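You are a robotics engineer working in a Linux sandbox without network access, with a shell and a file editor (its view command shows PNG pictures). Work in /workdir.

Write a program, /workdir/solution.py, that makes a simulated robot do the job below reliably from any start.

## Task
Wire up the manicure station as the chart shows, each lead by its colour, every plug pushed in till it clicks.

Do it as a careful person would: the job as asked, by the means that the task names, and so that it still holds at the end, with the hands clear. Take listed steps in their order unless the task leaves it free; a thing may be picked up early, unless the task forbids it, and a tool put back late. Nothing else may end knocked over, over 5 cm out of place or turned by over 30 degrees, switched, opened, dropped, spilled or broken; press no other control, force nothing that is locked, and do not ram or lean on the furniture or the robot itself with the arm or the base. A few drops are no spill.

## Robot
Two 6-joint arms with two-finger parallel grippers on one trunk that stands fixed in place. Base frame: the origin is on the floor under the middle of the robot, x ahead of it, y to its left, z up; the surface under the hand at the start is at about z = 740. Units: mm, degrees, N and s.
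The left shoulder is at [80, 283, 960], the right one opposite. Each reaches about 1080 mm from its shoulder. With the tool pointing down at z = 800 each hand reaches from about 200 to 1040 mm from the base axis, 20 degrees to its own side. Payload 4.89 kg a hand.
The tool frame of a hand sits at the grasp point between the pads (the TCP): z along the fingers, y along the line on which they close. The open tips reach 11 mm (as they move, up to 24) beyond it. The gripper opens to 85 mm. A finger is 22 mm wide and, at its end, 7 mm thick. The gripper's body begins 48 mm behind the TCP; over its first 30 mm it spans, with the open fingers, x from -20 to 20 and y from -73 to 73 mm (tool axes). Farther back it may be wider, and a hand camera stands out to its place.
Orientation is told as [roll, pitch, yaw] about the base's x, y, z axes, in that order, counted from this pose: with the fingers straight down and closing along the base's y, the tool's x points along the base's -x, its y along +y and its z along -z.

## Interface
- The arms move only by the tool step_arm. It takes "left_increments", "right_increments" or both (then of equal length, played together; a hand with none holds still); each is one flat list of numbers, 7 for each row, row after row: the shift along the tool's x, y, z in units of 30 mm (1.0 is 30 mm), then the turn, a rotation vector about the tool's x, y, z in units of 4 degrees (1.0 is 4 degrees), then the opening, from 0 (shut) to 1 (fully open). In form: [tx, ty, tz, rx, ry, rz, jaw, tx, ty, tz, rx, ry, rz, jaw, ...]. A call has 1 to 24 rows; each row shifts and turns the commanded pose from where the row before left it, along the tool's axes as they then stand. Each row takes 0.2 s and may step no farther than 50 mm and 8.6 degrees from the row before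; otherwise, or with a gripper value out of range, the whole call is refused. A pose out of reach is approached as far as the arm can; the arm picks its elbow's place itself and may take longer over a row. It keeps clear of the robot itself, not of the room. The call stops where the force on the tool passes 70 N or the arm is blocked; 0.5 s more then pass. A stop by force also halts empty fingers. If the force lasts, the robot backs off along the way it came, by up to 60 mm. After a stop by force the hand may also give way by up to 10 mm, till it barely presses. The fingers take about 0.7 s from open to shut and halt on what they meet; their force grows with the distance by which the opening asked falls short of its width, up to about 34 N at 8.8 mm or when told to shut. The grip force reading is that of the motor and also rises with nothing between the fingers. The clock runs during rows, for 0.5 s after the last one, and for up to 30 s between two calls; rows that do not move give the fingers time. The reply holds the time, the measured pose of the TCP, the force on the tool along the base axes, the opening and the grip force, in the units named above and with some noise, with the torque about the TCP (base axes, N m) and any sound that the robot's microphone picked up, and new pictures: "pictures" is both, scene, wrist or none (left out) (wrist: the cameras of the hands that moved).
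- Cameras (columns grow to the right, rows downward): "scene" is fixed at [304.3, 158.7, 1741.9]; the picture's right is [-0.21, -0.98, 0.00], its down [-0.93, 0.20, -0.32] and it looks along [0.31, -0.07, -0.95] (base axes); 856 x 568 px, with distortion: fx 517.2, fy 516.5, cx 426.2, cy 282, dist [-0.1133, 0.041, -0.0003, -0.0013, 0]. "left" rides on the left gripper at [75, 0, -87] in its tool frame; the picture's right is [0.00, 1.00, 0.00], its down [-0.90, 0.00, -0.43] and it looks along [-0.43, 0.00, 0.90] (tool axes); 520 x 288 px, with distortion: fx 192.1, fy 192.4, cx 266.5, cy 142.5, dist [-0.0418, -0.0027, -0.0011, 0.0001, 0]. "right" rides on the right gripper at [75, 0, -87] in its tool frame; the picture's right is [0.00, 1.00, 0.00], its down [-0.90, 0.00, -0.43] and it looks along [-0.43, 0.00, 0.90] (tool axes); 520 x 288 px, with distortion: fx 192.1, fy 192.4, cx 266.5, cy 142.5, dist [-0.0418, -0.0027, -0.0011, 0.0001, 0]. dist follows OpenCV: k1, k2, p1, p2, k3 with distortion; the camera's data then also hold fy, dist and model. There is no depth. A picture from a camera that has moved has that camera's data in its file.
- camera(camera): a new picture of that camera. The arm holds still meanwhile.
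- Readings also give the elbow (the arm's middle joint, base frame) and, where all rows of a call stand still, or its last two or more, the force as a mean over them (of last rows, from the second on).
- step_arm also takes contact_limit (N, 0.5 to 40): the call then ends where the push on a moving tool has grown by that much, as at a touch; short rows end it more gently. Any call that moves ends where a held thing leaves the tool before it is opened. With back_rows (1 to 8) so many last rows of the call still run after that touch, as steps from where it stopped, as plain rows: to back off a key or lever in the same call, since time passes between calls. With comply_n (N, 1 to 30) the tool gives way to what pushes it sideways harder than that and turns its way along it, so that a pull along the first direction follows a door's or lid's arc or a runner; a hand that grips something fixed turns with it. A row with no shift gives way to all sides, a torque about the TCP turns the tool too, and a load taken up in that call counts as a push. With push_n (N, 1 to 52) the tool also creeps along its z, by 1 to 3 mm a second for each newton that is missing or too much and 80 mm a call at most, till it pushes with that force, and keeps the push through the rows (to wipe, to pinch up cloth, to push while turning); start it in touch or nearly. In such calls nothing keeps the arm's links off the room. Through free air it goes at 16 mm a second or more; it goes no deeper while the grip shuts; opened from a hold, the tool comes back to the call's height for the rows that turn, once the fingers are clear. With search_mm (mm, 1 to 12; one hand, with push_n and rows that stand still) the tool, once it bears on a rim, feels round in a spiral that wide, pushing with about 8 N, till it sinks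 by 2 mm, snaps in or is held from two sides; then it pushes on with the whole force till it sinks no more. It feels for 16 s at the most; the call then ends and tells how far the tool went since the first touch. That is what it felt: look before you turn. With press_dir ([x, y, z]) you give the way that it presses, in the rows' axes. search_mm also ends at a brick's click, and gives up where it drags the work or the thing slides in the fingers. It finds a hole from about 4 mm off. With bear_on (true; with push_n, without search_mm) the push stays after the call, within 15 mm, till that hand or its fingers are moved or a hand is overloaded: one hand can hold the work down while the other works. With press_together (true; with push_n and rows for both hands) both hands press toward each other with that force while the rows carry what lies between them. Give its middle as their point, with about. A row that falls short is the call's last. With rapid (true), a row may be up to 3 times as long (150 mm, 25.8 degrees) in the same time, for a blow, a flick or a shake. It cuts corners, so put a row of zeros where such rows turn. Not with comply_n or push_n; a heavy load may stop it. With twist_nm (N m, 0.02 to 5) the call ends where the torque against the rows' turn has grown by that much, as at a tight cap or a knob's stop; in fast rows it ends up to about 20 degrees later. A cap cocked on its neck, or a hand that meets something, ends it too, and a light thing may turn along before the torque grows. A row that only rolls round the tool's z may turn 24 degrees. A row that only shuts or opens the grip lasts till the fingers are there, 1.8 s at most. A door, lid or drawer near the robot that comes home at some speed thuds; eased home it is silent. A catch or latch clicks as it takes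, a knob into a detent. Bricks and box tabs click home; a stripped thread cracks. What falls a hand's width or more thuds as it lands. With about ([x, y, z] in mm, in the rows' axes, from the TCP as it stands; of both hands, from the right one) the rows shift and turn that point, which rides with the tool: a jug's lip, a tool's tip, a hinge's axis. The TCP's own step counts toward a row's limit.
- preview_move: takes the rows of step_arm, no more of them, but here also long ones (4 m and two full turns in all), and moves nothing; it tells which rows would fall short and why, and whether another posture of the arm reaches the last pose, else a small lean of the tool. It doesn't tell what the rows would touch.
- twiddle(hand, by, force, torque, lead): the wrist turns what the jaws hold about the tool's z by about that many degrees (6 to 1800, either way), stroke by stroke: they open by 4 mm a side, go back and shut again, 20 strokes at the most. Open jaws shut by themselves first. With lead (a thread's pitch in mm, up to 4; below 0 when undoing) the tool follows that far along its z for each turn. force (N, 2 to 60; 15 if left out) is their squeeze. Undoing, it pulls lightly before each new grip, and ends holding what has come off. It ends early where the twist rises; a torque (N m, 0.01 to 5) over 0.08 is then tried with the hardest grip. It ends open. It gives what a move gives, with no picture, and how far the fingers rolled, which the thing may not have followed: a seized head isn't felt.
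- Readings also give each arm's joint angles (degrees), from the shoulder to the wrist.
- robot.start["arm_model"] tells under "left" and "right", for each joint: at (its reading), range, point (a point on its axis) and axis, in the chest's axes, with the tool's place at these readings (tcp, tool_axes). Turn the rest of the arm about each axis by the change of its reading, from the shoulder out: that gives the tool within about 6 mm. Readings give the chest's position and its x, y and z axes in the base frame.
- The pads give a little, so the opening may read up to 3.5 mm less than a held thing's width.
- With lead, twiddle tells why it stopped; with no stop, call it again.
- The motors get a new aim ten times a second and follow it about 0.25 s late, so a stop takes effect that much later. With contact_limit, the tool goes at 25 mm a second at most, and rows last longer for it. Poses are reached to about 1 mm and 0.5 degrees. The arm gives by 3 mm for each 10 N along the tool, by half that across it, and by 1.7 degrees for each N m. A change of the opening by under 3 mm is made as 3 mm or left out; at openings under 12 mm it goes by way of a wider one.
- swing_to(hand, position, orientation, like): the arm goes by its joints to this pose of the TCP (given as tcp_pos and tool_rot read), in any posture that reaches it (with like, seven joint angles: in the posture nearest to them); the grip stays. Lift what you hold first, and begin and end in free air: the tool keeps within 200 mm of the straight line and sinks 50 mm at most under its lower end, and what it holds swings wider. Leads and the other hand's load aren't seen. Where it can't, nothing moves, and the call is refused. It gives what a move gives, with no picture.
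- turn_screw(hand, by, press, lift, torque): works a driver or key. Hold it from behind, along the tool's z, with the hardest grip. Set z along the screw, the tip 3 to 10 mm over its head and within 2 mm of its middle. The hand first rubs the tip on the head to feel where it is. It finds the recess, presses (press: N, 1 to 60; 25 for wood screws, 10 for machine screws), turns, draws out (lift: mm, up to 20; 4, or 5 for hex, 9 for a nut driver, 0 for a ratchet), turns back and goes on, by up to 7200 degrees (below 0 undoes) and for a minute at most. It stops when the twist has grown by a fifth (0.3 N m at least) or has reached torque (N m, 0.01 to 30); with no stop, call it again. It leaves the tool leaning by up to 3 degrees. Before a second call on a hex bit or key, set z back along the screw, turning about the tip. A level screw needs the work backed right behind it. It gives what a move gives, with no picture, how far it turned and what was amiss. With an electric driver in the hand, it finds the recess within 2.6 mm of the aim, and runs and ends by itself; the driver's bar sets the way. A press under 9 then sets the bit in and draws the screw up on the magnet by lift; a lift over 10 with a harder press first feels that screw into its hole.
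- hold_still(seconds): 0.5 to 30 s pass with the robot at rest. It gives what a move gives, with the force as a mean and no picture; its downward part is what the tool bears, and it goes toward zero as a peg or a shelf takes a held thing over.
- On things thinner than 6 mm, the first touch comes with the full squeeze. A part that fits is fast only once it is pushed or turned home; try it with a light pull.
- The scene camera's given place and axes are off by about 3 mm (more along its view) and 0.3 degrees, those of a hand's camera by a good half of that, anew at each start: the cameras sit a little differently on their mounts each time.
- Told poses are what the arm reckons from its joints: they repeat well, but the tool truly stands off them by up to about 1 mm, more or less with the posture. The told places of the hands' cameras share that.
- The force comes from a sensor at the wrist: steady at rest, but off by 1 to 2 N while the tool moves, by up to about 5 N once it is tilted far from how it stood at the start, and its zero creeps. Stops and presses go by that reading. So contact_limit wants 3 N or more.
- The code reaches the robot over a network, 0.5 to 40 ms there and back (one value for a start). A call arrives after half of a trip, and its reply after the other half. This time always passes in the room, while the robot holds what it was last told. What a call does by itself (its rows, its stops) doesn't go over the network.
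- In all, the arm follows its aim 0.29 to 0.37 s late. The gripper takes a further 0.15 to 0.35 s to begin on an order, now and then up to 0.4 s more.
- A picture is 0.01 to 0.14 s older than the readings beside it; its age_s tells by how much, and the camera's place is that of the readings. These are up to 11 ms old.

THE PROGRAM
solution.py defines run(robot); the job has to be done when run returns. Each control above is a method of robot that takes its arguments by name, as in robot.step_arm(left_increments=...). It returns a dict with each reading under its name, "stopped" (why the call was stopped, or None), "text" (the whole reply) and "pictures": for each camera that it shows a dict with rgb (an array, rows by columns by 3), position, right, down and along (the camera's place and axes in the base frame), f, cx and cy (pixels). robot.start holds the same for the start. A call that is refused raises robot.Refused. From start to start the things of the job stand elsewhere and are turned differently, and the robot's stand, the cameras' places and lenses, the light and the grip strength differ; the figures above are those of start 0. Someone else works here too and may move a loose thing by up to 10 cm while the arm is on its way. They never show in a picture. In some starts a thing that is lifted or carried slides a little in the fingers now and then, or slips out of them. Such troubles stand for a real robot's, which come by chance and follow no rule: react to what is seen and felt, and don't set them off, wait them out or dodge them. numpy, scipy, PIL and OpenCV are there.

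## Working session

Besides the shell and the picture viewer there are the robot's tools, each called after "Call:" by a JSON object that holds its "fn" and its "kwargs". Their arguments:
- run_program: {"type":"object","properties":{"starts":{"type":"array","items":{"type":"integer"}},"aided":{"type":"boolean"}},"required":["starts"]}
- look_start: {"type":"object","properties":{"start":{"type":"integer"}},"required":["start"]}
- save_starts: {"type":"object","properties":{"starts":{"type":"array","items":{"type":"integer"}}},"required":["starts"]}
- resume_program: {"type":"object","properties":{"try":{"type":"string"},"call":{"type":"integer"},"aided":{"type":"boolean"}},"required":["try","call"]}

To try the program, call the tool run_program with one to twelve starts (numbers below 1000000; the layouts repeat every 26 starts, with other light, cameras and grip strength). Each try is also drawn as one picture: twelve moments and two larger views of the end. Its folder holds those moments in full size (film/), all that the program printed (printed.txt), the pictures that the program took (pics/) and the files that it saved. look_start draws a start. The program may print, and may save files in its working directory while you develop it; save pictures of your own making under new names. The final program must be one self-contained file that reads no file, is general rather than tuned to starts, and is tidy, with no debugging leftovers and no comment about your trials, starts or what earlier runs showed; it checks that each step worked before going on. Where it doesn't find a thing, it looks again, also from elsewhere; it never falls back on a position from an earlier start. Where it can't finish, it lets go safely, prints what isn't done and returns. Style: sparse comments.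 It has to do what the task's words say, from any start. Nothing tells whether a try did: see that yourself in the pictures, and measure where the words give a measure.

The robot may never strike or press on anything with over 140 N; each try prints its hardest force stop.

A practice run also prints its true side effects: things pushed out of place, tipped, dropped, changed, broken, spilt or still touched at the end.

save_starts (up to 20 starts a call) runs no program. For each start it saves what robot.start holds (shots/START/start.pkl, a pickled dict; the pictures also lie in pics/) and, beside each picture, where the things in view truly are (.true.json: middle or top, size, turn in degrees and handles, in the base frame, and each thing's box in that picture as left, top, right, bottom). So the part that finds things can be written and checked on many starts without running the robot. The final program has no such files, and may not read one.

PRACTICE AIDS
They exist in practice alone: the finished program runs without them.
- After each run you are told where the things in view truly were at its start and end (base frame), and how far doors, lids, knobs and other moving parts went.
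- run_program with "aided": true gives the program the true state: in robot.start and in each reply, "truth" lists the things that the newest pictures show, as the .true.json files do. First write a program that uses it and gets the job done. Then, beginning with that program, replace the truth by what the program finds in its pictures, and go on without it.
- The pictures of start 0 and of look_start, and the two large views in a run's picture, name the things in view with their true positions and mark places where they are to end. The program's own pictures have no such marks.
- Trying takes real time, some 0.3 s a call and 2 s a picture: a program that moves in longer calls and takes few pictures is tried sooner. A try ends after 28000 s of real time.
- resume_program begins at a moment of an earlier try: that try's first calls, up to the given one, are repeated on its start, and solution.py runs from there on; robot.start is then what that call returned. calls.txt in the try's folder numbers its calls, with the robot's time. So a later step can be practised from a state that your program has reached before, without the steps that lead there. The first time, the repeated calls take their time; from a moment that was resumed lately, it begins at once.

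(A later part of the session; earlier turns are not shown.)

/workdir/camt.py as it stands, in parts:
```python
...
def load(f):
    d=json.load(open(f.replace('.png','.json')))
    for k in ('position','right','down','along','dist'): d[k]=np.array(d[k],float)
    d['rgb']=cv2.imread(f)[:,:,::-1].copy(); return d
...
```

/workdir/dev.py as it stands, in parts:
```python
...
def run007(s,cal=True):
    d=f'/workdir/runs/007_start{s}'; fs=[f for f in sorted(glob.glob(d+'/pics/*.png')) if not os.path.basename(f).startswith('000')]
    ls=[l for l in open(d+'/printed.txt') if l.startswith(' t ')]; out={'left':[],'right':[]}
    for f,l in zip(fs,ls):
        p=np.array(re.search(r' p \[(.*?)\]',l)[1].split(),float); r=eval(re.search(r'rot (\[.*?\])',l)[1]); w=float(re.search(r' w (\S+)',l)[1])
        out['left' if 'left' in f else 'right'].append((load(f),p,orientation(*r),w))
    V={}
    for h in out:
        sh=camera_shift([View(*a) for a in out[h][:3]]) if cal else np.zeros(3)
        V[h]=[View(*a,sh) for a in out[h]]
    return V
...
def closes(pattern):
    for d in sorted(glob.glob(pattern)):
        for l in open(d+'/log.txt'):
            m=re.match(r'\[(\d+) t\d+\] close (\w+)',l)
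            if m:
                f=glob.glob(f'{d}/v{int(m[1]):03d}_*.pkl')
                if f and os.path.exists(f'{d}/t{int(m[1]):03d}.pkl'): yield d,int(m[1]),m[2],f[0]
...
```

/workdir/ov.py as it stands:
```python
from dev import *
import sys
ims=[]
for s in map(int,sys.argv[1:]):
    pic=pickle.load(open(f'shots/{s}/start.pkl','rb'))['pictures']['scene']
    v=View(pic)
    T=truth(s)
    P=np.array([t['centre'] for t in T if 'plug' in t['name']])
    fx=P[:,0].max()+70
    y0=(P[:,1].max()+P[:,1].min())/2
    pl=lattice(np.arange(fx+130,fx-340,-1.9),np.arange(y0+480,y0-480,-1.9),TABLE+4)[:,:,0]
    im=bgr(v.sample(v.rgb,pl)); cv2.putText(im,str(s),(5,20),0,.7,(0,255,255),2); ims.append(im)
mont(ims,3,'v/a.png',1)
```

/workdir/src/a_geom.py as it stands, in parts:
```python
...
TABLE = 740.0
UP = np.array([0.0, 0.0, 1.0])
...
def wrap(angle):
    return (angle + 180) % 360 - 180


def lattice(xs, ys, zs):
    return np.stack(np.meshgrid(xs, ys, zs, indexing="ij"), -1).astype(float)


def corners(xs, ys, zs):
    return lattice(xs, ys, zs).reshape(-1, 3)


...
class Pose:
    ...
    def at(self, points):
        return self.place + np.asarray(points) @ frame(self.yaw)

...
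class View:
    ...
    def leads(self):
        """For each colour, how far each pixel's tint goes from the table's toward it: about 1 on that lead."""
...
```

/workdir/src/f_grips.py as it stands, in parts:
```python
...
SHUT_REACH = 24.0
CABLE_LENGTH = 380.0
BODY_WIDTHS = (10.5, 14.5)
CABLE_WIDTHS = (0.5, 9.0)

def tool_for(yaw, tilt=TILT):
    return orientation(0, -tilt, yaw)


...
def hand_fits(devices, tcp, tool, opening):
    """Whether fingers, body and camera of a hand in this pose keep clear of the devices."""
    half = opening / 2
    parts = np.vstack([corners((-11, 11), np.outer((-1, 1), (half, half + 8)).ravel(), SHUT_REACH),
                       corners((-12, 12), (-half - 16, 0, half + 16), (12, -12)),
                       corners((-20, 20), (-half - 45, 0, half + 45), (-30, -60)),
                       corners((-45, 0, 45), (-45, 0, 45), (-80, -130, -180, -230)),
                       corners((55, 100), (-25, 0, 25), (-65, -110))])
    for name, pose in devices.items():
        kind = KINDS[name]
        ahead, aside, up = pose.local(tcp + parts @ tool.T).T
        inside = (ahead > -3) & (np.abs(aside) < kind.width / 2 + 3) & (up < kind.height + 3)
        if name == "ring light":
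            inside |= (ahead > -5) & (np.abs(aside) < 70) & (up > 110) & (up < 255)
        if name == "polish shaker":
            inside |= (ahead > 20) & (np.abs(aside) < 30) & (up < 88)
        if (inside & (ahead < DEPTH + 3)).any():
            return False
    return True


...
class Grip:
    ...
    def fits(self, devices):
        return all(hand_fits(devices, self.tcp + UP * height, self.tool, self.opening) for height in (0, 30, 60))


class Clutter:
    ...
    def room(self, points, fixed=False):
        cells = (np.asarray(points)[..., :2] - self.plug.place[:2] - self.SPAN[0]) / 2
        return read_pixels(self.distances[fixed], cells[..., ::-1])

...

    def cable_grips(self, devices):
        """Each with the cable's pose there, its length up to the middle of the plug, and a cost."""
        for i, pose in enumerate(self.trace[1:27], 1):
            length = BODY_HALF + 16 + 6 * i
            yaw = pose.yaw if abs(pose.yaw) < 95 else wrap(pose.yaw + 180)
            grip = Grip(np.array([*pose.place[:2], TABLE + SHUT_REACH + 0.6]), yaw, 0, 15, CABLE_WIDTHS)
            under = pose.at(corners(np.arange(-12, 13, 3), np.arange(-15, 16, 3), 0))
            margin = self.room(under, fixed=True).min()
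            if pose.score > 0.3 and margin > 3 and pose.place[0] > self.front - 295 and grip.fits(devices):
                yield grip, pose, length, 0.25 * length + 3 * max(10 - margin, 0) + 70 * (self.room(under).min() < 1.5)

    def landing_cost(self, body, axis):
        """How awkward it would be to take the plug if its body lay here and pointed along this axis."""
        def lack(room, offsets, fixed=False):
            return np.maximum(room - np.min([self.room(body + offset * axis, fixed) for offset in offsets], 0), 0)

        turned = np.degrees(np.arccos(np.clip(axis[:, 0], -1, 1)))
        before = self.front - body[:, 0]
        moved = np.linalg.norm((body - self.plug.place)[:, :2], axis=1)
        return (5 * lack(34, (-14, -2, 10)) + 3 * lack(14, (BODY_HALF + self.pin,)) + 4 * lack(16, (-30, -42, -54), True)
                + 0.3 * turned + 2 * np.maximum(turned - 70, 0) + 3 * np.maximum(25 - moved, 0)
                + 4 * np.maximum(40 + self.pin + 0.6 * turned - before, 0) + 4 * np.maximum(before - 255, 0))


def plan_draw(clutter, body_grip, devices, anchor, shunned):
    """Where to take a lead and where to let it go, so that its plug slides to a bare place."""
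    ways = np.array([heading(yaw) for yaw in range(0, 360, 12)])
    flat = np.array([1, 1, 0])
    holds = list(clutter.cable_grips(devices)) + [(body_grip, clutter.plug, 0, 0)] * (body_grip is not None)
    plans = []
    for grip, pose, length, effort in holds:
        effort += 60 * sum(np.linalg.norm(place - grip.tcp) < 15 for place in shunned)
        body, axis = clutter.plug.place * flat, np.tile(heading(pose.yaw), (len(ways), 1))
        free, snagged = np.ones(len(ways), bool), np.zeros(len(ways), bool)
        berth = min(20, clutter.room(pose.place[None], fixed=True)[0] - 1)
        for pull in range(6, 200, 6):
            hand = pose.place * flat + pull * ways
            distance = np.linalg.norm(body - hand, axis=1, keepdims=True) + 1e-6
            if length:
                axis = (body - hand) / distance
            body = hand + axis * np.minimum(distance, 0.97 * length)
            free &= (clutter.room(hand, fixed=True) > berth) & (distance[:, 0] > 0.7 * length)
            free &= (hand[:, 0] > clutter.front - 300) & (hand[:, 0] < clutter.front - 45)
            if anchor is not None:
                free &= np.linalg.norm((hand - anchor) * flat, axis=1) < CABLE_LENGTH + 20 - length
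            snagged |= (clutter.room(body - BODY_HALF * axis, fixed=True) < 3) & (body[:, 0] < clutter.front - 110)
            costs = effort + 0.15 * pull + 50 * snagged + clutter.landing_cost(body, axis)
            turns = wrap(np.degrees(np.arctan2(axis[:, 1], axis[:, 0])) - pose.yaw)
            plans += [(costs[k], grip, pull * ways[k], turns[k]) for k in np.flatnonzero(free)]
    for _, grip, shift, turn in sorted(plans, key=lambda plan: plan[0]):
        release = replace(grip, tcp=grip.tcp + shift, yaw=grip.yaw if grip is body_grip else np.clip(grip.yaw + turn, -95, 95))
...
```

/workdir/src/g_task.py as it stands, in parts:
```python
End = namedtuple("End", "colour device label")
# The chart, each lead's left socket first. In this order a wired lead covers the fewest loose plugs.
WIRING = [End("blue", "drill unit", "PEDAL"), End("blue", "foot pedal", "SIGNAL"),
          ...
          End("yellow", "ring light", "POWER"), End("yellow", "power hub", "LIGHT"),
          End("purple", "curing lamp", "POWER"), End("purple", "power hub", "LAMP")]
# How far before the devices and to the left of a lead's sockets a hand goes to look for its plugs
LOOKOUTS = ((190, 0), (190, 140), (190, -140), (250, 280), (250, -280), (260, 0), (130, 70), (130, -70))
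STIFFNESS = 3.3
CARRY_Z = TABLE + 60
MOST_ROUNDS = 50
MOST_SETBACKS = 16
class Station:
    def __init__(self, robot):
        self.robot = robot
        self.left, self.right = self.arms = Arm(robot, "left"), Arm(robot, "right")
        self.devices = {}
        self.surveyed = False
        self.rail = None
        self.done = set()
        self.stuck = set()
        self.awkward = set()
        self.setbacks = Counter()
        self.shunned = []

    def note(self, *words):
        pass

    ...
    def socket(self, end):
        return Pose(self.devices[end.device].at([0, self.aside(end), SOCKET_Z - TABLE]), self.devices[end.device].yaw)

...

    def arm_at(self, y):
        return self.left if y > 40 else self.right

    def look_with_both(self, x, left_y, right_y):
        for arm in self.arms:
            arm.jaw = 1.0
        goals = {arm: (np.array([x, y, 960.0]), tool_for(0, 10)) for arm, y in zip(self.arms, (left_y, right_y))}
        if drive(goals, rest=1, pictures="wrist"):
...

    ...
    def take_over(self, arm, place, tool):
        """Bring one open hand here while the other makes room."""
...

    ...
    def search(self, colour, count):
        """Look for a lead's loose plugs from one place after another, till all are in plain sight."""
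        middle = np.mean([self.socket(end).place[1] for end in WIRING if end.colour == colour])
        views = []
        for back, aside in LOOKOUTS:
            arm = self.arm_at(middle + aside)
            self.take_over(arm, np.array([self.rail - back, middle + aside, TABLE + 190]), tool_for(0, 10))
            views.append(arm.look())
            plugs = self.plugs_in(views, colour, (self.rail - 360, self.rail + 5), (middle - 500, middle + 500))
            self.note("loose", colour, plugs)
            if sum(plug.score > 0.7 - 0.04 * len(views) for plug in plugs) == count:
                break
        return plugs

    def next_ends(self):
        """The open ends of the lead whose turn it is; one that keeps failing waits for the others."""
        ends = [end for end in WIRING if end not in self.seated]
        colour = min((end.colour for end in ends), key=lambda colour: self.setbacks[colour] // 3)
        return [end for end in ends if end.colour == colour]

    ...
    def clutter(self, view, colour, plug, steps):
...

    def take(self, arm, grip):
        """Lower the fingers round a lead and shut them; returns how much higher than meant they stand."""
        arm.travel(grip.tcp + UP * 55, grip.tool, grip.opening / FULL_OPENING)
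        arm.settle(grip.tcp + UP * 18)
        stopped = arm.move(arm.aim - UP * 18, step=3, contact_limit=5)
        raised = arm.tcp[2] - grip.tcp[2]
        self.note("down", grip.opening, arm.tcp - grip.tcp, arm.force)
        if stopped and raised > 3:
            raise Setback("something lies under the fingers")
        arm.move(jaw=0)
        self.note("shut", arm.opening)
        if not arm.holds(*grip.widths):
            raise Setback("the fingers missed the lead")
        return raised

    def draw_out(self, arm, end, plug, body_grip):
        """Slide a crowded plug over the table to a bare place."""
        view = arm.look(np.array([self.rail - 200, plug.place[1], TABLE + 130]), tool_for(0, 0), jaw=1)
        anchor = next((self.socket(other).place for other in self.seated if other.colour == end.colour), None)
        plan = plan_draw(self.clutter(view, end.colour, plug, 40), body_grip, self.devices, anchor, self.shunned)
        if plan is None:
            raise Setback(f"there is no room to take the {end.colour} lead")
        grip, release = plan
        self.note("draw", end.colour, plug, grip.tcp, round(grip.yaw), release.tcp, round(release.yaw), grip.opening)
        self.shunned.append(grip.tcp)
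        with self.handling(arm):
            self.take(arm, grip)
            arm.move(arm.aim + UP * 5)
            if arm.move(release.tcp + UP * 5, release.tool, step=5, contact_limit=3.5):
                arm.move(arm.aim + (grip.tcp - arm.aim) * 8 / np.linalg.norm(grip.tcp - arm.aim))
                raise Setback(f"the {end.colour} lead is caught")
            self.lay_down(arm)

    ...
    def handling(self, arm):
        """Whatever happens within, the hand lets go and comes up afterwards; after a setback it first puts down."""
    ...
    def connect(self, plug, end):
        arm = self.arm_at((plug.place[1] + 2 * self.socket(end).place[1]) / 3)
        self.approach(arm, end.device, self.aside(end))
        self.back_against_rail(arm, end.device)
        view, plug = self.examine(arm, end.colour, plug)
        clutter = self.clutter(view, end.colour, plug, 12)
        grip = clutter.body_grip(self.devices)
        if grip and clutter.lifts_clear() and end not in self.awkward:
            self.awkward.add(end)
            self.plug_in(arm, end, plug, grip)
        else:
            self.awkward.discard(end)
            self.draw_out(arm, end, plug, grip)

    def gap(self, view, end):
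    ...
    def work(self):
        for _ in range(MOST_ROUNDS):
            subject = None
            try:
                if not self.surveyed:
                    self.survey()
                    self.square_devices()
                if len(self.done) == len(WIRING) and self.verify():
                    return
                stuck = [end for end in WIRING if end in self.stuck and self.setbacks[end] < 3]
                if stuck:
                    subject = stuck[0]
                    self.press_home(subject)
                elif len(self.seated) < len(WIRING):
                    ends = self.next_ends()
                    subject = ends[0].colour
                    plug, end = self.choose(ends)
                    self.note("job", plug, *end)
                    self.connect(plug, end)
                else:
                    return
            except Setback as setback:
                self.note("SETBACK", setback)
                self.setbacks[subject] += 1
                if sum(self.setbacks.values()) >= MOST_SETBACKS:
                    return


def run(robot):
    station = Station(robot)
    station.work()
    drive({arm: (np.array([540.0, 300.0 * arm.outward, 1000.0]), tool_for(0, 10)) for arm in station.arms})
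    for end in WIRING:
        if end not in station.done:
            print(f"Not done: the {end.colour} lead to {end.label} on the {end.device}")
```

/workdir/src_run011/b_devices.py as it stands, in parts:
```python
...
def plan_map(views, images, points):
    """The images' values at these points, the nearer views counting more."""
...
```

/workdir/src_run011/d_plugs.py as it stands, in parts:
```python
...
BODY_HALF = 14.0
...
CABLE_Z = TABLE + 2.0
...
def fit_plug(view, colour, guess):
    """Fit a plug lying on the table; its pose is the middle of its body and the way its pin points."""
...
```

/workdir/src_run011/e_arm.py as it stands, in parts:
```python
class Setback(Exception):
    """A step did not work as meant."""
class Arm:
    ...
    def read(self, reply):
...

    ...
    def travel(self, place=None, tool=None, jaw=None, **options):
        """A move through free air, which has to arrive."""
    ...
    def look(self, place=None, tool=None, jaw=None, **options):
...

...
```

View /workdir/v/a.png

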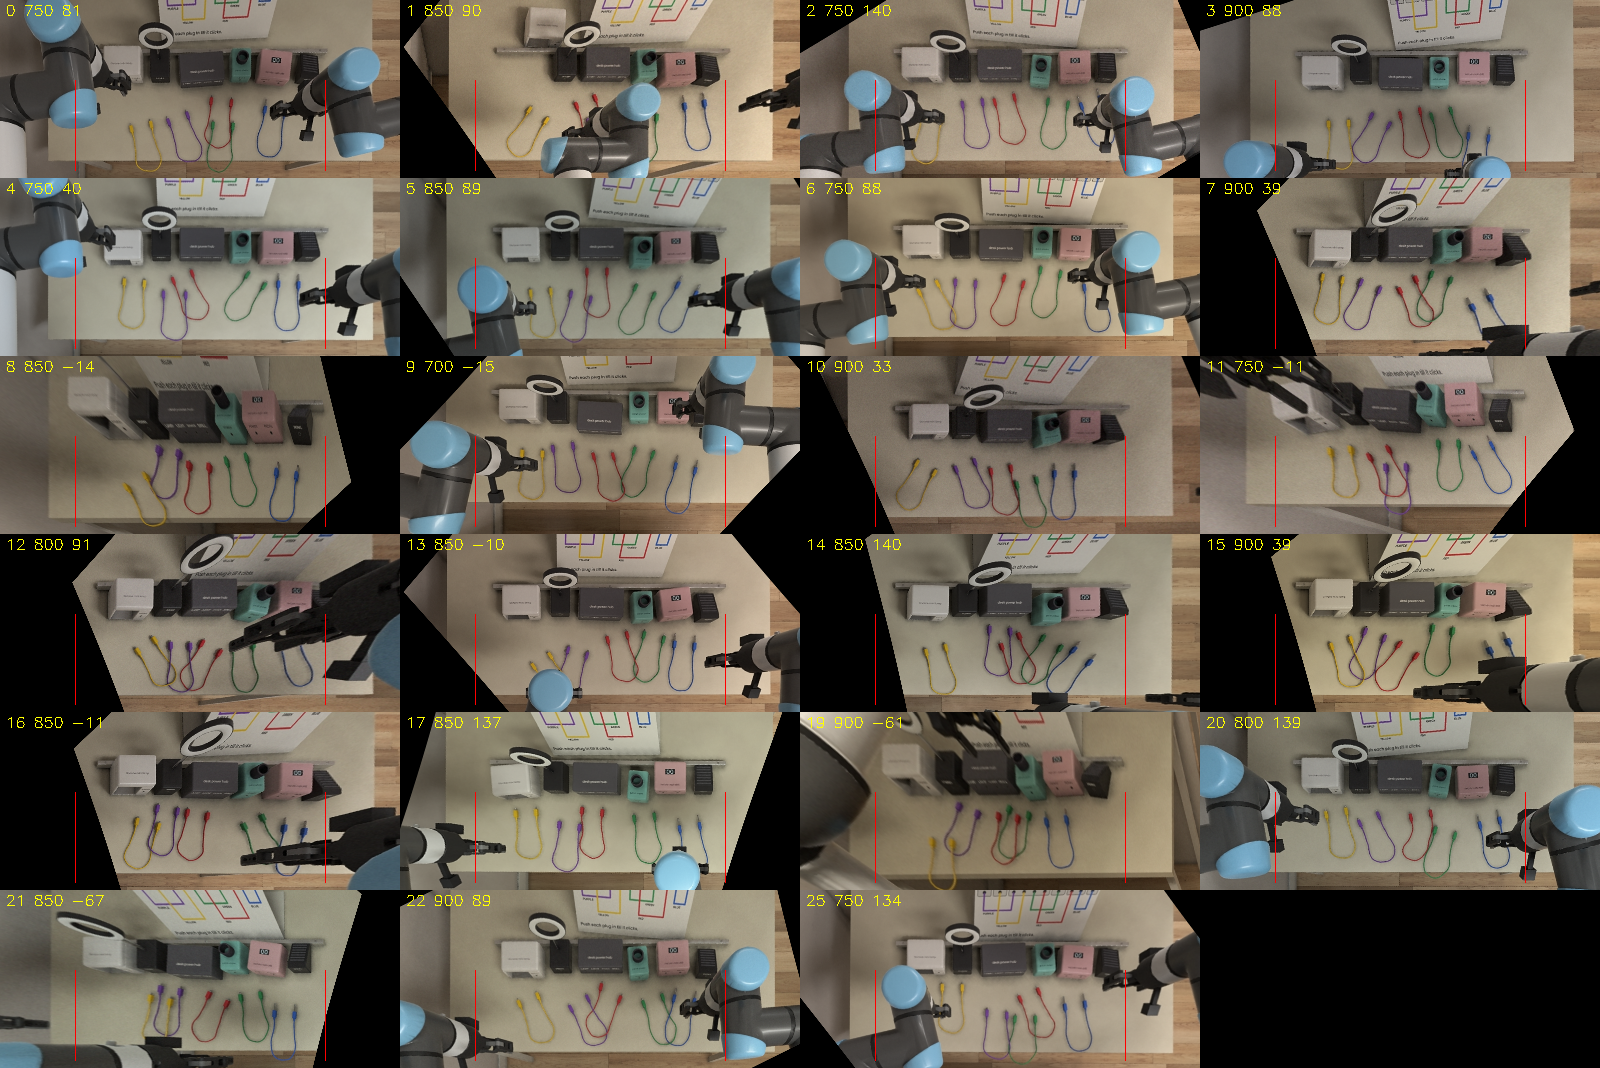

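```bash
cd /workdir && cat > res.py <<'E'
# verdict per run from the logged truth: last seen pose of each device against its first, plug gaps
from dev import *
import sys
NAME={'curing lamp':'mini curing lamp','ring light':'desk ring light'}
for d in sorted(glob.glob('runs/'+sys.argv[1]),key=lambda d:int(d.split('start')[1])):
    first={};last={};gaps={}
    for f in sorted(glob.glob(d+'/t*.pkl')):
        T=pickle.load(open(f,'rb'))
        for t in T:
            if 'plug' not in t['name'] and 'lead' not in t['name']: first.setdefault(t['name'],t); last[t['name']]=t
    L=open(d+'/log.txt').read()
    mv={k.split()[-1]:(round(np.linalg.norm(np.subtract(last[k]['centre'],first[k]['centre']))),round(wrap(last[k]['yaw']-first[k]['yaw']))) for k in first}
    yaw={k.split()[-1]:wrap(last[k]['yaw']+90) for k in first if abs(wrap(last[k]['yaw']+90))>2}
    c=Counter(re.findall(r'\] (SETBACK|draw|relay|heard snap|heard thud|heard pop)',L))
    print(d[5:],'DONE' if 'Not done' not in open(d+'/printed.txt').read() else 'FAIL',dict(c),'maxmove',max(mv.items(),key=lambda kv:kv[1][0]),yaw)
E
python res.py '012*'
python - <<'E'
s=open('/workdir/src/f_grips.py').read()
old=s[s.index('    def cable_grips'):s.index('    def landing_cost')]
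new='''    def cable_grips(self, devices):
        """Each with the cable's pose there, its length up to the middle of the plug, and a cost."""
        for i, pose in enumerate(self.trace[1:], 1):
            yaw = pose.yaw if abs(pose.yaw) < 95 else wrap(pose.yaw + 180)
            tips = TABLE + (0.6 if pose.place[0] > self.front - TABLE_DEPTH else -4)
            grip = Grip(np.array([*pose.place[:2], tips + SHUT_REACH]), yaw, 0, 15, CABLE_WIDTHS)
            under = pose.at(corners(np.arange(-12, 13, 3), np.arange(-15, 16, 3), 0))
            margin = self.room(under, fixed=True).min()
            if pose.score > 0.3 and margin > 3 and grip.fits(devices):
                yield grip, pose, BODY_HALF + 16 + 6 * i, 3 * max(10 - margin, 0) + 70 * (self.room(under).min() < 1.5)

'''
s=s.replace(old,new).replace('CABLE_LENGTH = 380.0\n','CABLE_LENGTH = 380.0\nTABLE_DEPTH = 305.0\n')
s=s.replace('''    holds = list(clutter.cable_grips(devices)) + [(body_grip, clutter.plug, 0, 0)] * (body_grip is not None)
''','''    holds = [hold for hold in clutter.cable_grips(devices) if hold[2] < 190]
    holds += [(body_grip, clutter.plug, 0, 0)] * (body_grip is not None)
''').replace('effort += 60 * sum(','effort += 0.25 * length + 60 * sum(').replace('(hand[:, 0] > clutter.front - 300)','(hand[:, 0] > clutter.front - TABLE_DEPTH + 35)')
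open('/workdir/src/f_grips.py','w').write(s)

s=open('/workdir/src/g_task.py').read()
s=s.replace(s[s.index('# The chart'):s.index('LOOKOUTS =')],'''# The chart, in the order of work; each lead's left socket comes first.
WIRING = [End("blue", "drill unit", "PEDAL"), End("blue", "foot pedal", "SIGNAL"),
          End("green", "power hub", "SHAKER"), End("green", "polish shaker", "POWER"),
          End("red", "power hub", "DRILL"), End("red", "drill unit", "POWER"),
          End("purple", "curing lamp", "POWER"), End("purple", "power hub", "LAMP"),
          End("yellow", "ring light", "POWER"), End("yellow", "power hub", "LIGHT")]
# Where each lead waits, measured leftward from the hub, so that none that is wired before it comes to lie on it
LANES = {"yellow": (315, 465), "purple": (165, 315), "red": (15, 165), "blue": (-490, -250), "green": (-250, 15)}
# How far before the devices and to the left of a lead a hand goes to look for its plugs
''')
s=s.replace('''        self.shunned = []
''','''        self.shunned = []
        self.whereabouts = {}
        self.relaid = Counter()
''',1)
s=s.replace('''        middle = np.mean([self.socket(end).place[1] for end in WIRING if end.colour == colour])
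        views = []
''','''        middle, anchor = self.whereabouts[colour], self.anchor(colour)
        if anchor is not None:
            middle = np.clip(middle, anchor[1] - 250, anchor[1] + 250)
        views = []
''')
s=s.replace('''    def arm_at(self, y):''','''    def anchor(self, colour):
        return next((self.socket(end).place for end in self.seated if end.colour == colour), None)

    def arm_at(self, y):''')
s=s.replace('''        anchor = next((self.socket(other).place for other in self.seated if other.colour == end.colour), None)
        plan = plan_draw(self.clutter(view, end.colour, plug, 40), body_grip, self.devices, anchor, self.shunned)
''','''        clutter = self.clutter(view, end.colour, plug, 40)
        plan = plan_draw(clutter, body_grip, self.devices, self.anchor(end.colour), self.shunned)
''')
s=s.replace("if stopped and raised > 3:","if stopped and min(raised, arm.tcp[2] - TABLE - SHUT_REACH) > 3:")
s=s.replace('''            self.awkward.discard(end)
            self.draw_out(arm, end, plug, grip)
''','''            grip = None if end in self.awkward else grip
            self.awkward.discard(end)
            self.draw_out(arm, end, plug, grip)
''')
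s=s.replace("self.setbacks[colour] // 3","self.setbacks[colour] // 5")
s=s.replace('''    def draw_out(self''','''    def stray_lead(self):
        """A wholly loose lead that lies outside its lane, if there is one."""
        hub = self.devices["power hub"].place[1]
        views = self.look_with_both(self.rail - 210, hub + 240, hub - 200)
        plane = lattice(np.arange(self.rail - 310, self.rail - 10, 2), hub + np.arange(-680, 610, 2), CABLE_Z)[:, :, 0]
        strays = []
        for colour, lane in LANES.items():
            spread = plane[plan_map(views, [view.leads[colour] for view in views], plane) > 0.45, 1]
            if len(spread) < 50:
                spread = hub + np.array(lane)
            right, left = np.percentile(spread, (3, 97))
            self.whereabouts[colour] = (left + right) / 2
            self.note("lane", colour, round(right - hub), round(left - hub), len(spread))
            if self.anchor(colour) is None and self.relaid[colour] < 3 and not lane[0] < right - hub < left - hub < lane[1]:
                strays.append(colour)
        return strays[0] if strays else None

    def relay(self, colour):
        """Lift a lead by its middle till it hangs free, and lay it in its lane with the plugs toward the devices."""
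        self.relaid[colour] += 1
        plugs = self.search(colour, 2)
        if not plugs:
            raise Setback(f"no {colour} plug is in sight")
        between = np.mean([plug.place for plug in plugs], 0)
        middle = np.mean([plug.at([-110, 0, 0]) for plug in plugs], 0)
        lane = self.devices["power hub"].place[1] + np.mean(LANES[colour])
        arm = self.arm_at((middle[1] + lane) / 2)
        self.take_over(arm, np.array([min(middle[0], self.rail - 150), middle[1], TABLE + 150]), tool_for(0, 0))
        view = arm.look()
        grips = [(cost + abs(length - CABLE_LENGTH / 2 - 24) + 40 * sum(np.linalg.norm(place - grip.tcp) < 12 for place in self.shunned), grip)
                 for plug in plugs
                 for grip, _, length, cost in self.clutter(view, colour, fit_plug(view, colour, plug), 40).cable_grips(self.devices)
                 if length > CABLE_LENGTH / 2 - 30]
        if not grips:
            raise Setback(f"there is no room to take the {colour} lead")
        cost, grip = min(grips, key=lambda choice: choice[0])
        self.note("relay", colour, round(cost), grip.tcp, round(grip.yaw))
        self.shunned.append(grip.tcp)
        across = tool_for(np.copysign(90, grip.yaw), 0)
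        ground = np.array([self.rail - 80, lane, TABLE + SHUT_REACH])
        between = np.array([min(between[0], self.rail - 100), between[1], ground[2]])
        with self.handling(arm):
            self.take(arm, grip)
            for share, height in ((0.25, 120), (1, 270)):
                arm.travel(grip.tcp + share * (between - grip.tcp) + UP * height, step=20)
            arm.travel(ground + [-20, 0, 270], across, step=20, rest=5, pictures="wrist")
            arm.view()
            for back, height in ((0, 225), (50, 185), (110, 125), (160, 60), (200, 4)):
                arm.travel(ground + [-back, 0, height], step=12)

    def draw_out(self''')
s=s.replace('''                    subject = ends[0].colour
                    plug, end''','''                    subject = ends[0].colour
                    if len(ends) == 2 and (stray := self.stray_lead()):
                        subject = None
                        self.relay(stray)
                        continue
                    plug, end''')
s=s.replace("MOST_ROUNDS = 50","MOST_ROUNDS = 60")
open('/workdir/src/g_task.py','w').write(s)
E
./mk.sh
```

```text
012_start0 DONE {'heard snap': 10, 'draw': 4} maxmove ('hub', (18, -4)) {}
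012_start5 FAIL {'heard snap': 9, 'draw': 17, 'SETBACK': 16} maxmove ('shaker', (34, 2)) {}
012_start7 DONE {'heard snap': 10, 'draw': 1} maxmove ('lamp', (22, 1)) {}
012_start10 FAIL {'heard snap': 9, 'draw': 1, 'heard thud': 1, 'SETBACK': 16} maxmove ('shaker', (36, -10)) {}
012_start11 FAIL {'heard snap': 9, 'SETBACK': 16, 'draw': 1} maxmove ('lamp', (35, -11)) {}
012_start16 DONE {'heard snap': 10, 'draw': 6} maxmove ('pedal', (24, 0)) {}
012_start17 DONE {'heard snap': 10, 'draw': 2} maxmove ('shaker', (35, 4)) {}
012_start19 DONE {'SETBACK': 3, 'heard snap': 10, 'draw': 3} maxmove ('shaker', (25, -3)) {}
012_start20 DONE {'heard snap': 10, 'draw': 3, 'SETBACK': 1} maxmove ('unit', (22, -3)) {}
012_start21 FAIL {'heard snap': 9, 'SETBACK': 16, 'draw': 1} maxmove ('hub', (25, 3)) {}
012_start22 FAIL {'heard snap': 9, 'SETBACK': 16, 'draw': 9} maxmove ('shaker', (29, -5)) {}
012_start25 DONE {'heard snap': 10, 'draw': 9, 'SETBACK': 6} maxmove ('unit', (16, 4)) {'shaker': -3.0}
```

Call:
{"fn": "run_program", "kwargs": {"starts": [0,5,10,19,22,25], "aided": true}}

```text
start 0: the program ran to its end; ended at 669 s after 420 calls; force stops 0; side effects: none; picture: runs/013_start0/film.png
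truly, at the start (base frame, mm): purple lead middle [502.0, 138.0, 743.0]; purple plug middle [593.0, 213.0, 746.0], turned -70.0 degrees; purple plug middle [620.0, 138.0, 746.0], turned -70.0 degrees; yellow lead middle [465.0, 298.0, 742.0]; yellow plug middle [565.0, 361.0, 746.0], turned -78.0 degrees; yellow plug middle [582.0, 283.0, 746.0], turned -78.0 degrees; green lead middle [466.0, 9.0, 742.0]; green plug middle [579.0, 38.0, 747.0], turned -96.0 degrees; green plug middle [575.0, -42.0, 746.0], turned -96.0 degrees; red lead middle [561.0, 15.0, 743.0]; red plug middle [676.0, 44.0, 746.0], turned -96.0 degrees; red plug middle [668.0, -35.0, 746.0], turned -95.0 degrees; blue lead middle [525.0, -191.0, 743.0]; blue plug middle [651.0, -171.0, 746.0], turned -99.0 degrees; blue plug middle [639.0, -250.0, 746.0], turned -99.0 degrees; drill unit middle [795.0, -193.0, 770.0], turned -96.0 degrees
truly, at the end (base frame, mm): purple lead middle [631.0, 245.0, 754.0]; purple plug middle [736.0, 338.0, 770.0], turned -89.0 degrees; purple plug middle [736.0, 148.0, 770.0], turned -91.0 degrees; yellow lead middle [628.0, 174.0, 753.0]; yellow plug middle [737.0, 245.0, 770.0], turned -90.0 degrees; yellow plug middle [737.0, 108.0, 769.0], turned -90.0 degrees; green lead middle [629.0, 4.0, 753.0]; green plug middle [737.0, 68.0, 770.0], turned -89.0 degrees; green plug middle [737.0, -65.0, 770.0], turned -90.0 degrees; red lead middle [633.0, -76.0, 754.0]; red plug middle [736.0, 28.0, 770.0], turned -89.0 degrees; red plug middle [735.0, -170.0, 770.0], turned -91.0 degrees; blue lead middle [627.0, -283.0, 754.0]; blue plug middle [746.0, -226.0, 770.0], turned -90.0 degrees; blue plug middle [746.0, -337.0, 770.0], turned -90.0 degrees; desk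 ring light middle [806.0, 245.0, 861.0], turned -90.0 degrees
setbacks 0 draws 1 calls 420 sim 669.1 real 830

start 5: the program ran to its end; ended at 623 s after 402 calls; force stops 0; side effects: none; picture: runs/013_start5/film.png
truly, at the start (base frame, mm): purple lead middle [597.0, 189.0, 743.0]; purple plug middle [716.0, 202.0, 746.0], turned -103.0 degrees; purple plug middle [695.0, 125.0, 747.0], turned -103.0 degrees; yellow lead middle [614.0, 315.0, 743.0]; yellow plug middle [722.0, 363.0, 746.0], turned -86.0 degrees; yellow plug middle [727.0, 283.0, 746.0], turned -86.0 degrees; green lead middle [626.0, -45.0, 743.0]; green plug middle [743.0, -55.0, 746.0], turned -115.0 degrees; green plug middle [710.0, -127.0, 746.0], turned -115.0 degrees; red lead middle [696.0, 98.0, 743.0]; red plug middle [806.0, 139.0, 746.0], turned -89.0 degrees; red plug middle [807.0, 59.0, 746.0], turned -90.0 degrees; blue lead middle [635.0, -207.0, 743.0]; blue plug middle [761.0, -227.0, 746.0], turned -117.0 degrees; blue plug middle [725.0, -298.0, 746.0], turned -117.0 degrees; polish shaker middle [872.0, -67.0, 781.0], turned -92.0 degrees
truly, at the end (base frame, mm): purple lead middle [734.0, 250.0, 753.0]; purple plug middle [836.0, 351.0, 770.0], turned -90.0 degrees; purple plug middle [837.0, 150.0, 770.0], turned -90.0 degrees; yellow lead middle [727.0, 171.0, 754.0]; yellow plug middle [836.0, 245.0, 770.0], turned -90.0 degrees; yellow plug middle [835.0, 110.0, 770.0], turned -91.0 degrees; green lead middle [728.0, 1.0, 753.0]; green plug middle [837.0, 69.0, 770.0], turned -90.0 degrees; green plug middle [837.0, -68.0, 770.0], turned -90.0 degrees; red lead middle [732.0, -71.0, 754.0]; red plug middle [837.0, 30.0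, 770.0], turned -90.0 degrees; red plug middle [837.0, -162.0, 770.0], turned -90.0 degrees; blue lead middle [727.0, -276.0, 754.0]; blue plug middle [847.0, -218.0, 770.0], turned -90.0 degrees; blue plug middle [847.0, -330.0, 770.0], turned -90.0 degrees; desk ring light middle [906.0, 245.0, 861.0], turned -90.0 degrees
setbacks 0 draws 0 calls 402 sim 623.2 real 776

start 10: the program ran to its end; ended at 668 s after 420 calls; force stops 0; side effects: none; picture: runs/013_start10/film.png
truly, at the start (base frame, mm): purple lead middle [691.0, 140.0, 743.0]; purple plug middle [780.0, 218.0, 746.0], turned -68.0 degrees; purple plug middle [809.0, 144.0, 746.0], turned -68.0 degrees; yellow lead middle [688.0, 394.0, 743.0]; yellow plug middle [804.0, 374.0, 746.0], turned -120.0 degrees; yellow plug middle [765.0, 304.0, 746.0], turned -120.0 degrees; green lead middle [617.0, -88.0, 742.0]; green plug middle [716.0, -23.0, 746.0], turned -77.0 degrees; green plug middle [735.0, -101.0, 746.0], turned -77.0 degrees; red lead middle [666.0, 22.0, 743.0]; red plug middle [770.0, 80.0, 746.0], turned -81.0 degrees; red plug middle [783.0, 1.0, 746.0], turned -81.0 degrees; blue lead middle [647.0, -211.0, 743.0]; blue plug middle [769.0, -172.0, 746.0], turned -91.0 degrees; blue plug middle [768.0, -252.0, 746.0], turned -91.0 degrees; foot pedal middle [931.0, -365.0, 768.0], turned -91.0 degrees
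truly, at the end (base frame, mm): purple lead middle [782.0, 192.0, 754.0]; purple plug middle [887.0, 288.0, 770.0], turned -90.0 degrees; purple plug middle [886.0, 95.0, 770.0], turned -91.0 degrees; yellow lead middle [778.0, 122.0, 753.0]; yellow plug middle [887.0, 195.0, 770.0], turned -90.0 degrees; yellow plug middle [887.0, 55.0, 770.0], turned -90.0 degrees; green lead middle [777.0, -50.0, 753.0]; green plug middle [887.0, 14.0, 770.0], turned -89.0 degrees; green plug middle [886.0, -111.0, 770.0], turned -89.0 degrees; red lead middle [783.0, -128.0, 754.0]; red plug middle [886.0, -26.0, 770.0], turned -89.0 degrees; red plug middle [887.0, -220.0, 770.0], turned -90.0 degrees; blue lead middle [776.0, -319.0, 754.0]; blue plug middle [895.0, -276.0, 770.0], turned -90.0 degrees; blue plug middle [897.0, -365.0, 770.0], turned -90.0 degrees
setbacks 0 draws 1 calls 420 sim 667.8 real 818

start 19: the program ran to its end; ended at 779 s after 481 calls; force stops 0; side effects: none; picture: runs/013_start19/film.png
truly, at the start (base frame, mm): purple lead middle [732.0, 101.0, 743.0]; purple plug middle [850.0, 96.0, 746.0], turned -112.0 degrees; purple plug middle [820.0, 22.0, 746.0], turned -112.0 degrees; yellow lead middle [596.0, 171.0, 741.0]; yellow plug middle [709.0, 204.0, 746.0], turned -93.0 degrees; yellow plug middle [705.0, 124.0, 747.0], turned -93.0 degrees; green lead middle [719.0, -112.0, 743.0]; green plug middle [838.0, -105.0, 746.0], turned -108.0 degrees; green plug middle [812.0, -182.0, 746.0], turned -102.0 degrees; red lead middle [695.0, -82.0, 744.0]; red plug middle [810.0, -62.0, 746.0], turned -97.0 degrees; red plug middle [800.0, -138.0, 746.0], turned -102.0 degrees; blue lead middle [679.0, -305.0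, 743.0]; blue plug middle [796.0, -252.0, 746.0], turned -84.0 degrees; blue plug middle [804.0, -332.0, 746.0], turned -84.0 degrees; drill unit middle [947.0, -340.0, 770.0], turned -87.0 degrees
truly, at the end (base frame, mm): purple lead middle [781.0, 93.0, 753.0]; purple plug middle [885.0, 188.0, 770.0], turned -90.0 degrees; purple plug middle [886.0, 0.0, 770.0], turned -91.0 degrees; yellow lead middle [777.0, 23.0, 754.0]; yellow plug middle [885.0, 94.0, 770.0], turned -90.0 degrees; yellow plug middle [887.0, -40.0, 770.0], turned -90.0 degrees; green lead middle [778.0, -147.0, 753.0]; green plug middle [886.0, -80.0, 770.0], turned -89.0 degrees; green plug middle [887.0, -210.0, 770.0], turned -90.0 degrees; red lead middle [782.0, -219.0, 754.0]; red plug middle [886.0, -120.0, 770.0], turned -90.0 degrees; red plug middle [886.0, -310.0, 770.0], turned -91.0 degrees; blue lead middle [776.0, -418.0, 754.0]; blue plug middle [896.0, -366.0, 770.0], turned -90.0 degrees; blue plug middle [897.0, -474.0, 770.0], turned -90.0 degrees
setbacks 4 draws 2 calls 481 sim 778.7 real 920

start 22: the program ran to its end; ended at 697 s after 434 calls; force stops 0; side effects: none; picture: runs/013_start22/film.png
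truly, at the start (base frame, mm): purple lead middle [681.0, 128.0, 743.0]; purple plug middle [760.0, 212.0, 746.0], turned -63.0 degrees; purple plug middle [800.0, 145.0, 747.0], turned -65.0 degrees; yellow lead middle [691.0, 338.0, 743.0]; yellow plug middle [779.0, 417.0, 746.0], turned -68.0 degrees; yellow plug middle [809.0, 342.0, 746.0], turned -68.0 degrees; green lead middle [686.0, -151.0, 744.0]; green plug middle [778.0, -77.0, 746.0], turned -71.0 degrees; green plug middle [805.0, -153.0, 746.0], turned -71.0 degrees; red lead middle [718.0, 97.0, 744.0]; red plug middle [846.0, 93.0, 746.0], turned -103.0 degrees; red plug middle [797.0, 18.0, 746.0], turned -113.0 degrees; blue lead middle [684.0, -215.0, 743.0]; blue plug middle [810.0, -200.0, 747.0], turned -103.0 degrees; blue plug middle [796.0, -279.0, 746.0], turned -101.0 degrees; foot pedal middle [934.0, -320.0, 768.0], turned -92.0 degrees
truly, at the end (base frame, mm): purple lead middle [782.0, 245.0, 753.0]; purple plug middle [886.0, 341.0, 770.0], turned -88.0 degrees; purple plug middle [885.0, 150.0, 770.0], turned -90.0 degrees; yellow lead middle [777.0, 170.0, 754.0]; yellow plug middle [886.0, 245.0, 770.0], turned -90.0 degrees; yellow plug middle [887.0, 110.0, 770.0], turned -90.0 degrees; green lead middle [777.0, 9.0, 753.0]; green plug middle [887.0, 69.0, 770.0], turned -90.0 degrees; green plug middle [886.0, -52.0, 770.0], turned -90.0 degrees; red lead middle [782.0, -69.0, 757.0]; red plug middle [886.0, -156.0, 770.0], turned 89.0 degrees; red plug middle [887.0, 29.0, 770.0], turned 90.0 degrees; blue lead middle [777.0, -264.0, 754.0]; blue plug middle [897.0, -212.0, 770.0], turned -90.0 degrees; blue plug middle [896.0, -321.0, 770.0], turned -90.0 degrees
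setbacks 0 draws 0 calls 434 sim 696.6 real 833

start 25: the program ran to its end; ended at 677 s after 427 calls; force stops 0; side effects: none; picture: runs/013_start25/film.png
truly, at the start (base frame, mm): purple lead middle [480.0, 157.0, 743.0]; purple plug middle [596.0, 196.0, 746.0], turned -92.0 degrees; purple plug middle [587.0, 117.0, 747.0], turned -88.0 degrees; yellow lead middle [585.0, 338.0, 743.0]; yellow plug middle [697.0, 376.0, 746.0], turned -91.0 degrees; yellow plug middle [695.0, 296.0, 746.0], turned -91.0 degrees; green lead middle [462.0, 52.0, 744.0]; green plug middle [572.0, 85.0, 746.0], turned -98.0 degrees; green plug middle [572.0, 4.0, 747.0], turned -89.0 degrees; red lead middle [566.0, -16.0, 743.0]; red plug middle [652.0, 65.0, 746.0], turned -67.0 degrees; red plug middle [684.0, -9.0, 746.0], turned -67.0 degrees; blue lead middle [516.0, -171.0, 743.0]; blue plug middle [631.0, -113.0, 746.0], turned -81.0 degrees; blue plug middle [643.0, -192.0, 746.0], turned -81.0 degrees; drill unit middle [791.0, -142.0, 770.0], turned -94.0 degrees
truly, at the end (base frame, mm): purple lead middle [632.0, 292.0, 754.0]; purple plug middle [737.0, 388.0, 770.0], turned -90.0 degrees; purple plug middle [737.0, 198.0, 770.0], turned -91.0 degrees; yellow lead middle [627.0, 224.0, 753.0]; yellow plug middle [736.0, 295.0, 770.0], turned -90.0 degrees; yellow plug middle [737.0, 158.0, 770.0], turned -90.0 degrees; green lead middle [628.0, 49.0, 753.0]; green plug middle [737.0, 118.0, 770.0], turned -89.0 degrees; green plug middle [737.0, -18.0, 770.0], turned -90.0 degrees; red lead middle [633.0, -25.0, 754.0]; red plug middle [737.0, 78.0, 770.0], turned -90.0 degrees; red plug middle [736.0, -118.0, 770.0], turned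 -90.0 degrees; blue lead middle [626.0, -226.0, 754.0]; blue plug middle [745.0, -174.0, 770.0], turned -90.0 degrees; blue plug middle [746.0, -282.0, 770.0], turned -90.0 degrees; desk ring light middle [806.0, 295.0, 861.0], turned -90.0 degrees
setbacks 0 draws 1 calls 427 sim 677.0 real 815
```

```bash
cd /workdir && ls && wc -l src/* solution.py && python res.py '013*'
```

```text
camt.py
dev.py
dv.py
e1.py
e2.py
e3.py
lg.sh
lib0.py
mk.sh
mont.py
ov.py
ovr.py
pics
res.py
runs
shots
solution.py
src
src_run011
st.py
start0
sv.py
t1.py
t2.py
t3.py
t4.py
t5.py
t6.py
t7.py
t8.py
t9.py
tb.py
v
   190 src/a_geom.py
    76 src/b_devices.py
    86 src/c_faces.py
   154 src/d_plugs.py
    92 src/e_arm.py
   155 src/f_grips.py
   461 src/g_task.py
    31 src/z_debug.py
  1259 solution.py
  2504 total
013_start0 DONE {'relay': 4, 'heard snap': 10, 'draw': 1} maxmove ('hub', (18, -4)) {}
013_start5 DONE {'relay': 4, 'heard snap': 10} maxmove ('shaker', (34, 2)) {}
013_start10 DONE {'relay': 4, 'heard snap': 10, 'draw': 1} maxmove ('shaker', (36, -10)) {}
013_start19 DONE {'SETBACK': 4, 'relay': 6, 'heard snap': 10, 'draw': 2} maxmove ('shaker', (25, -3)) {}
013_start22 DONE {'relay': 5, 'heard snap': 10} maxmove ('shaker', (29, -5)) {}
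013_start25 DONE {'relay': 4, 'heard snap': 10, 'draw': 1} maxmove ('unit', (16, 4)) {}
```

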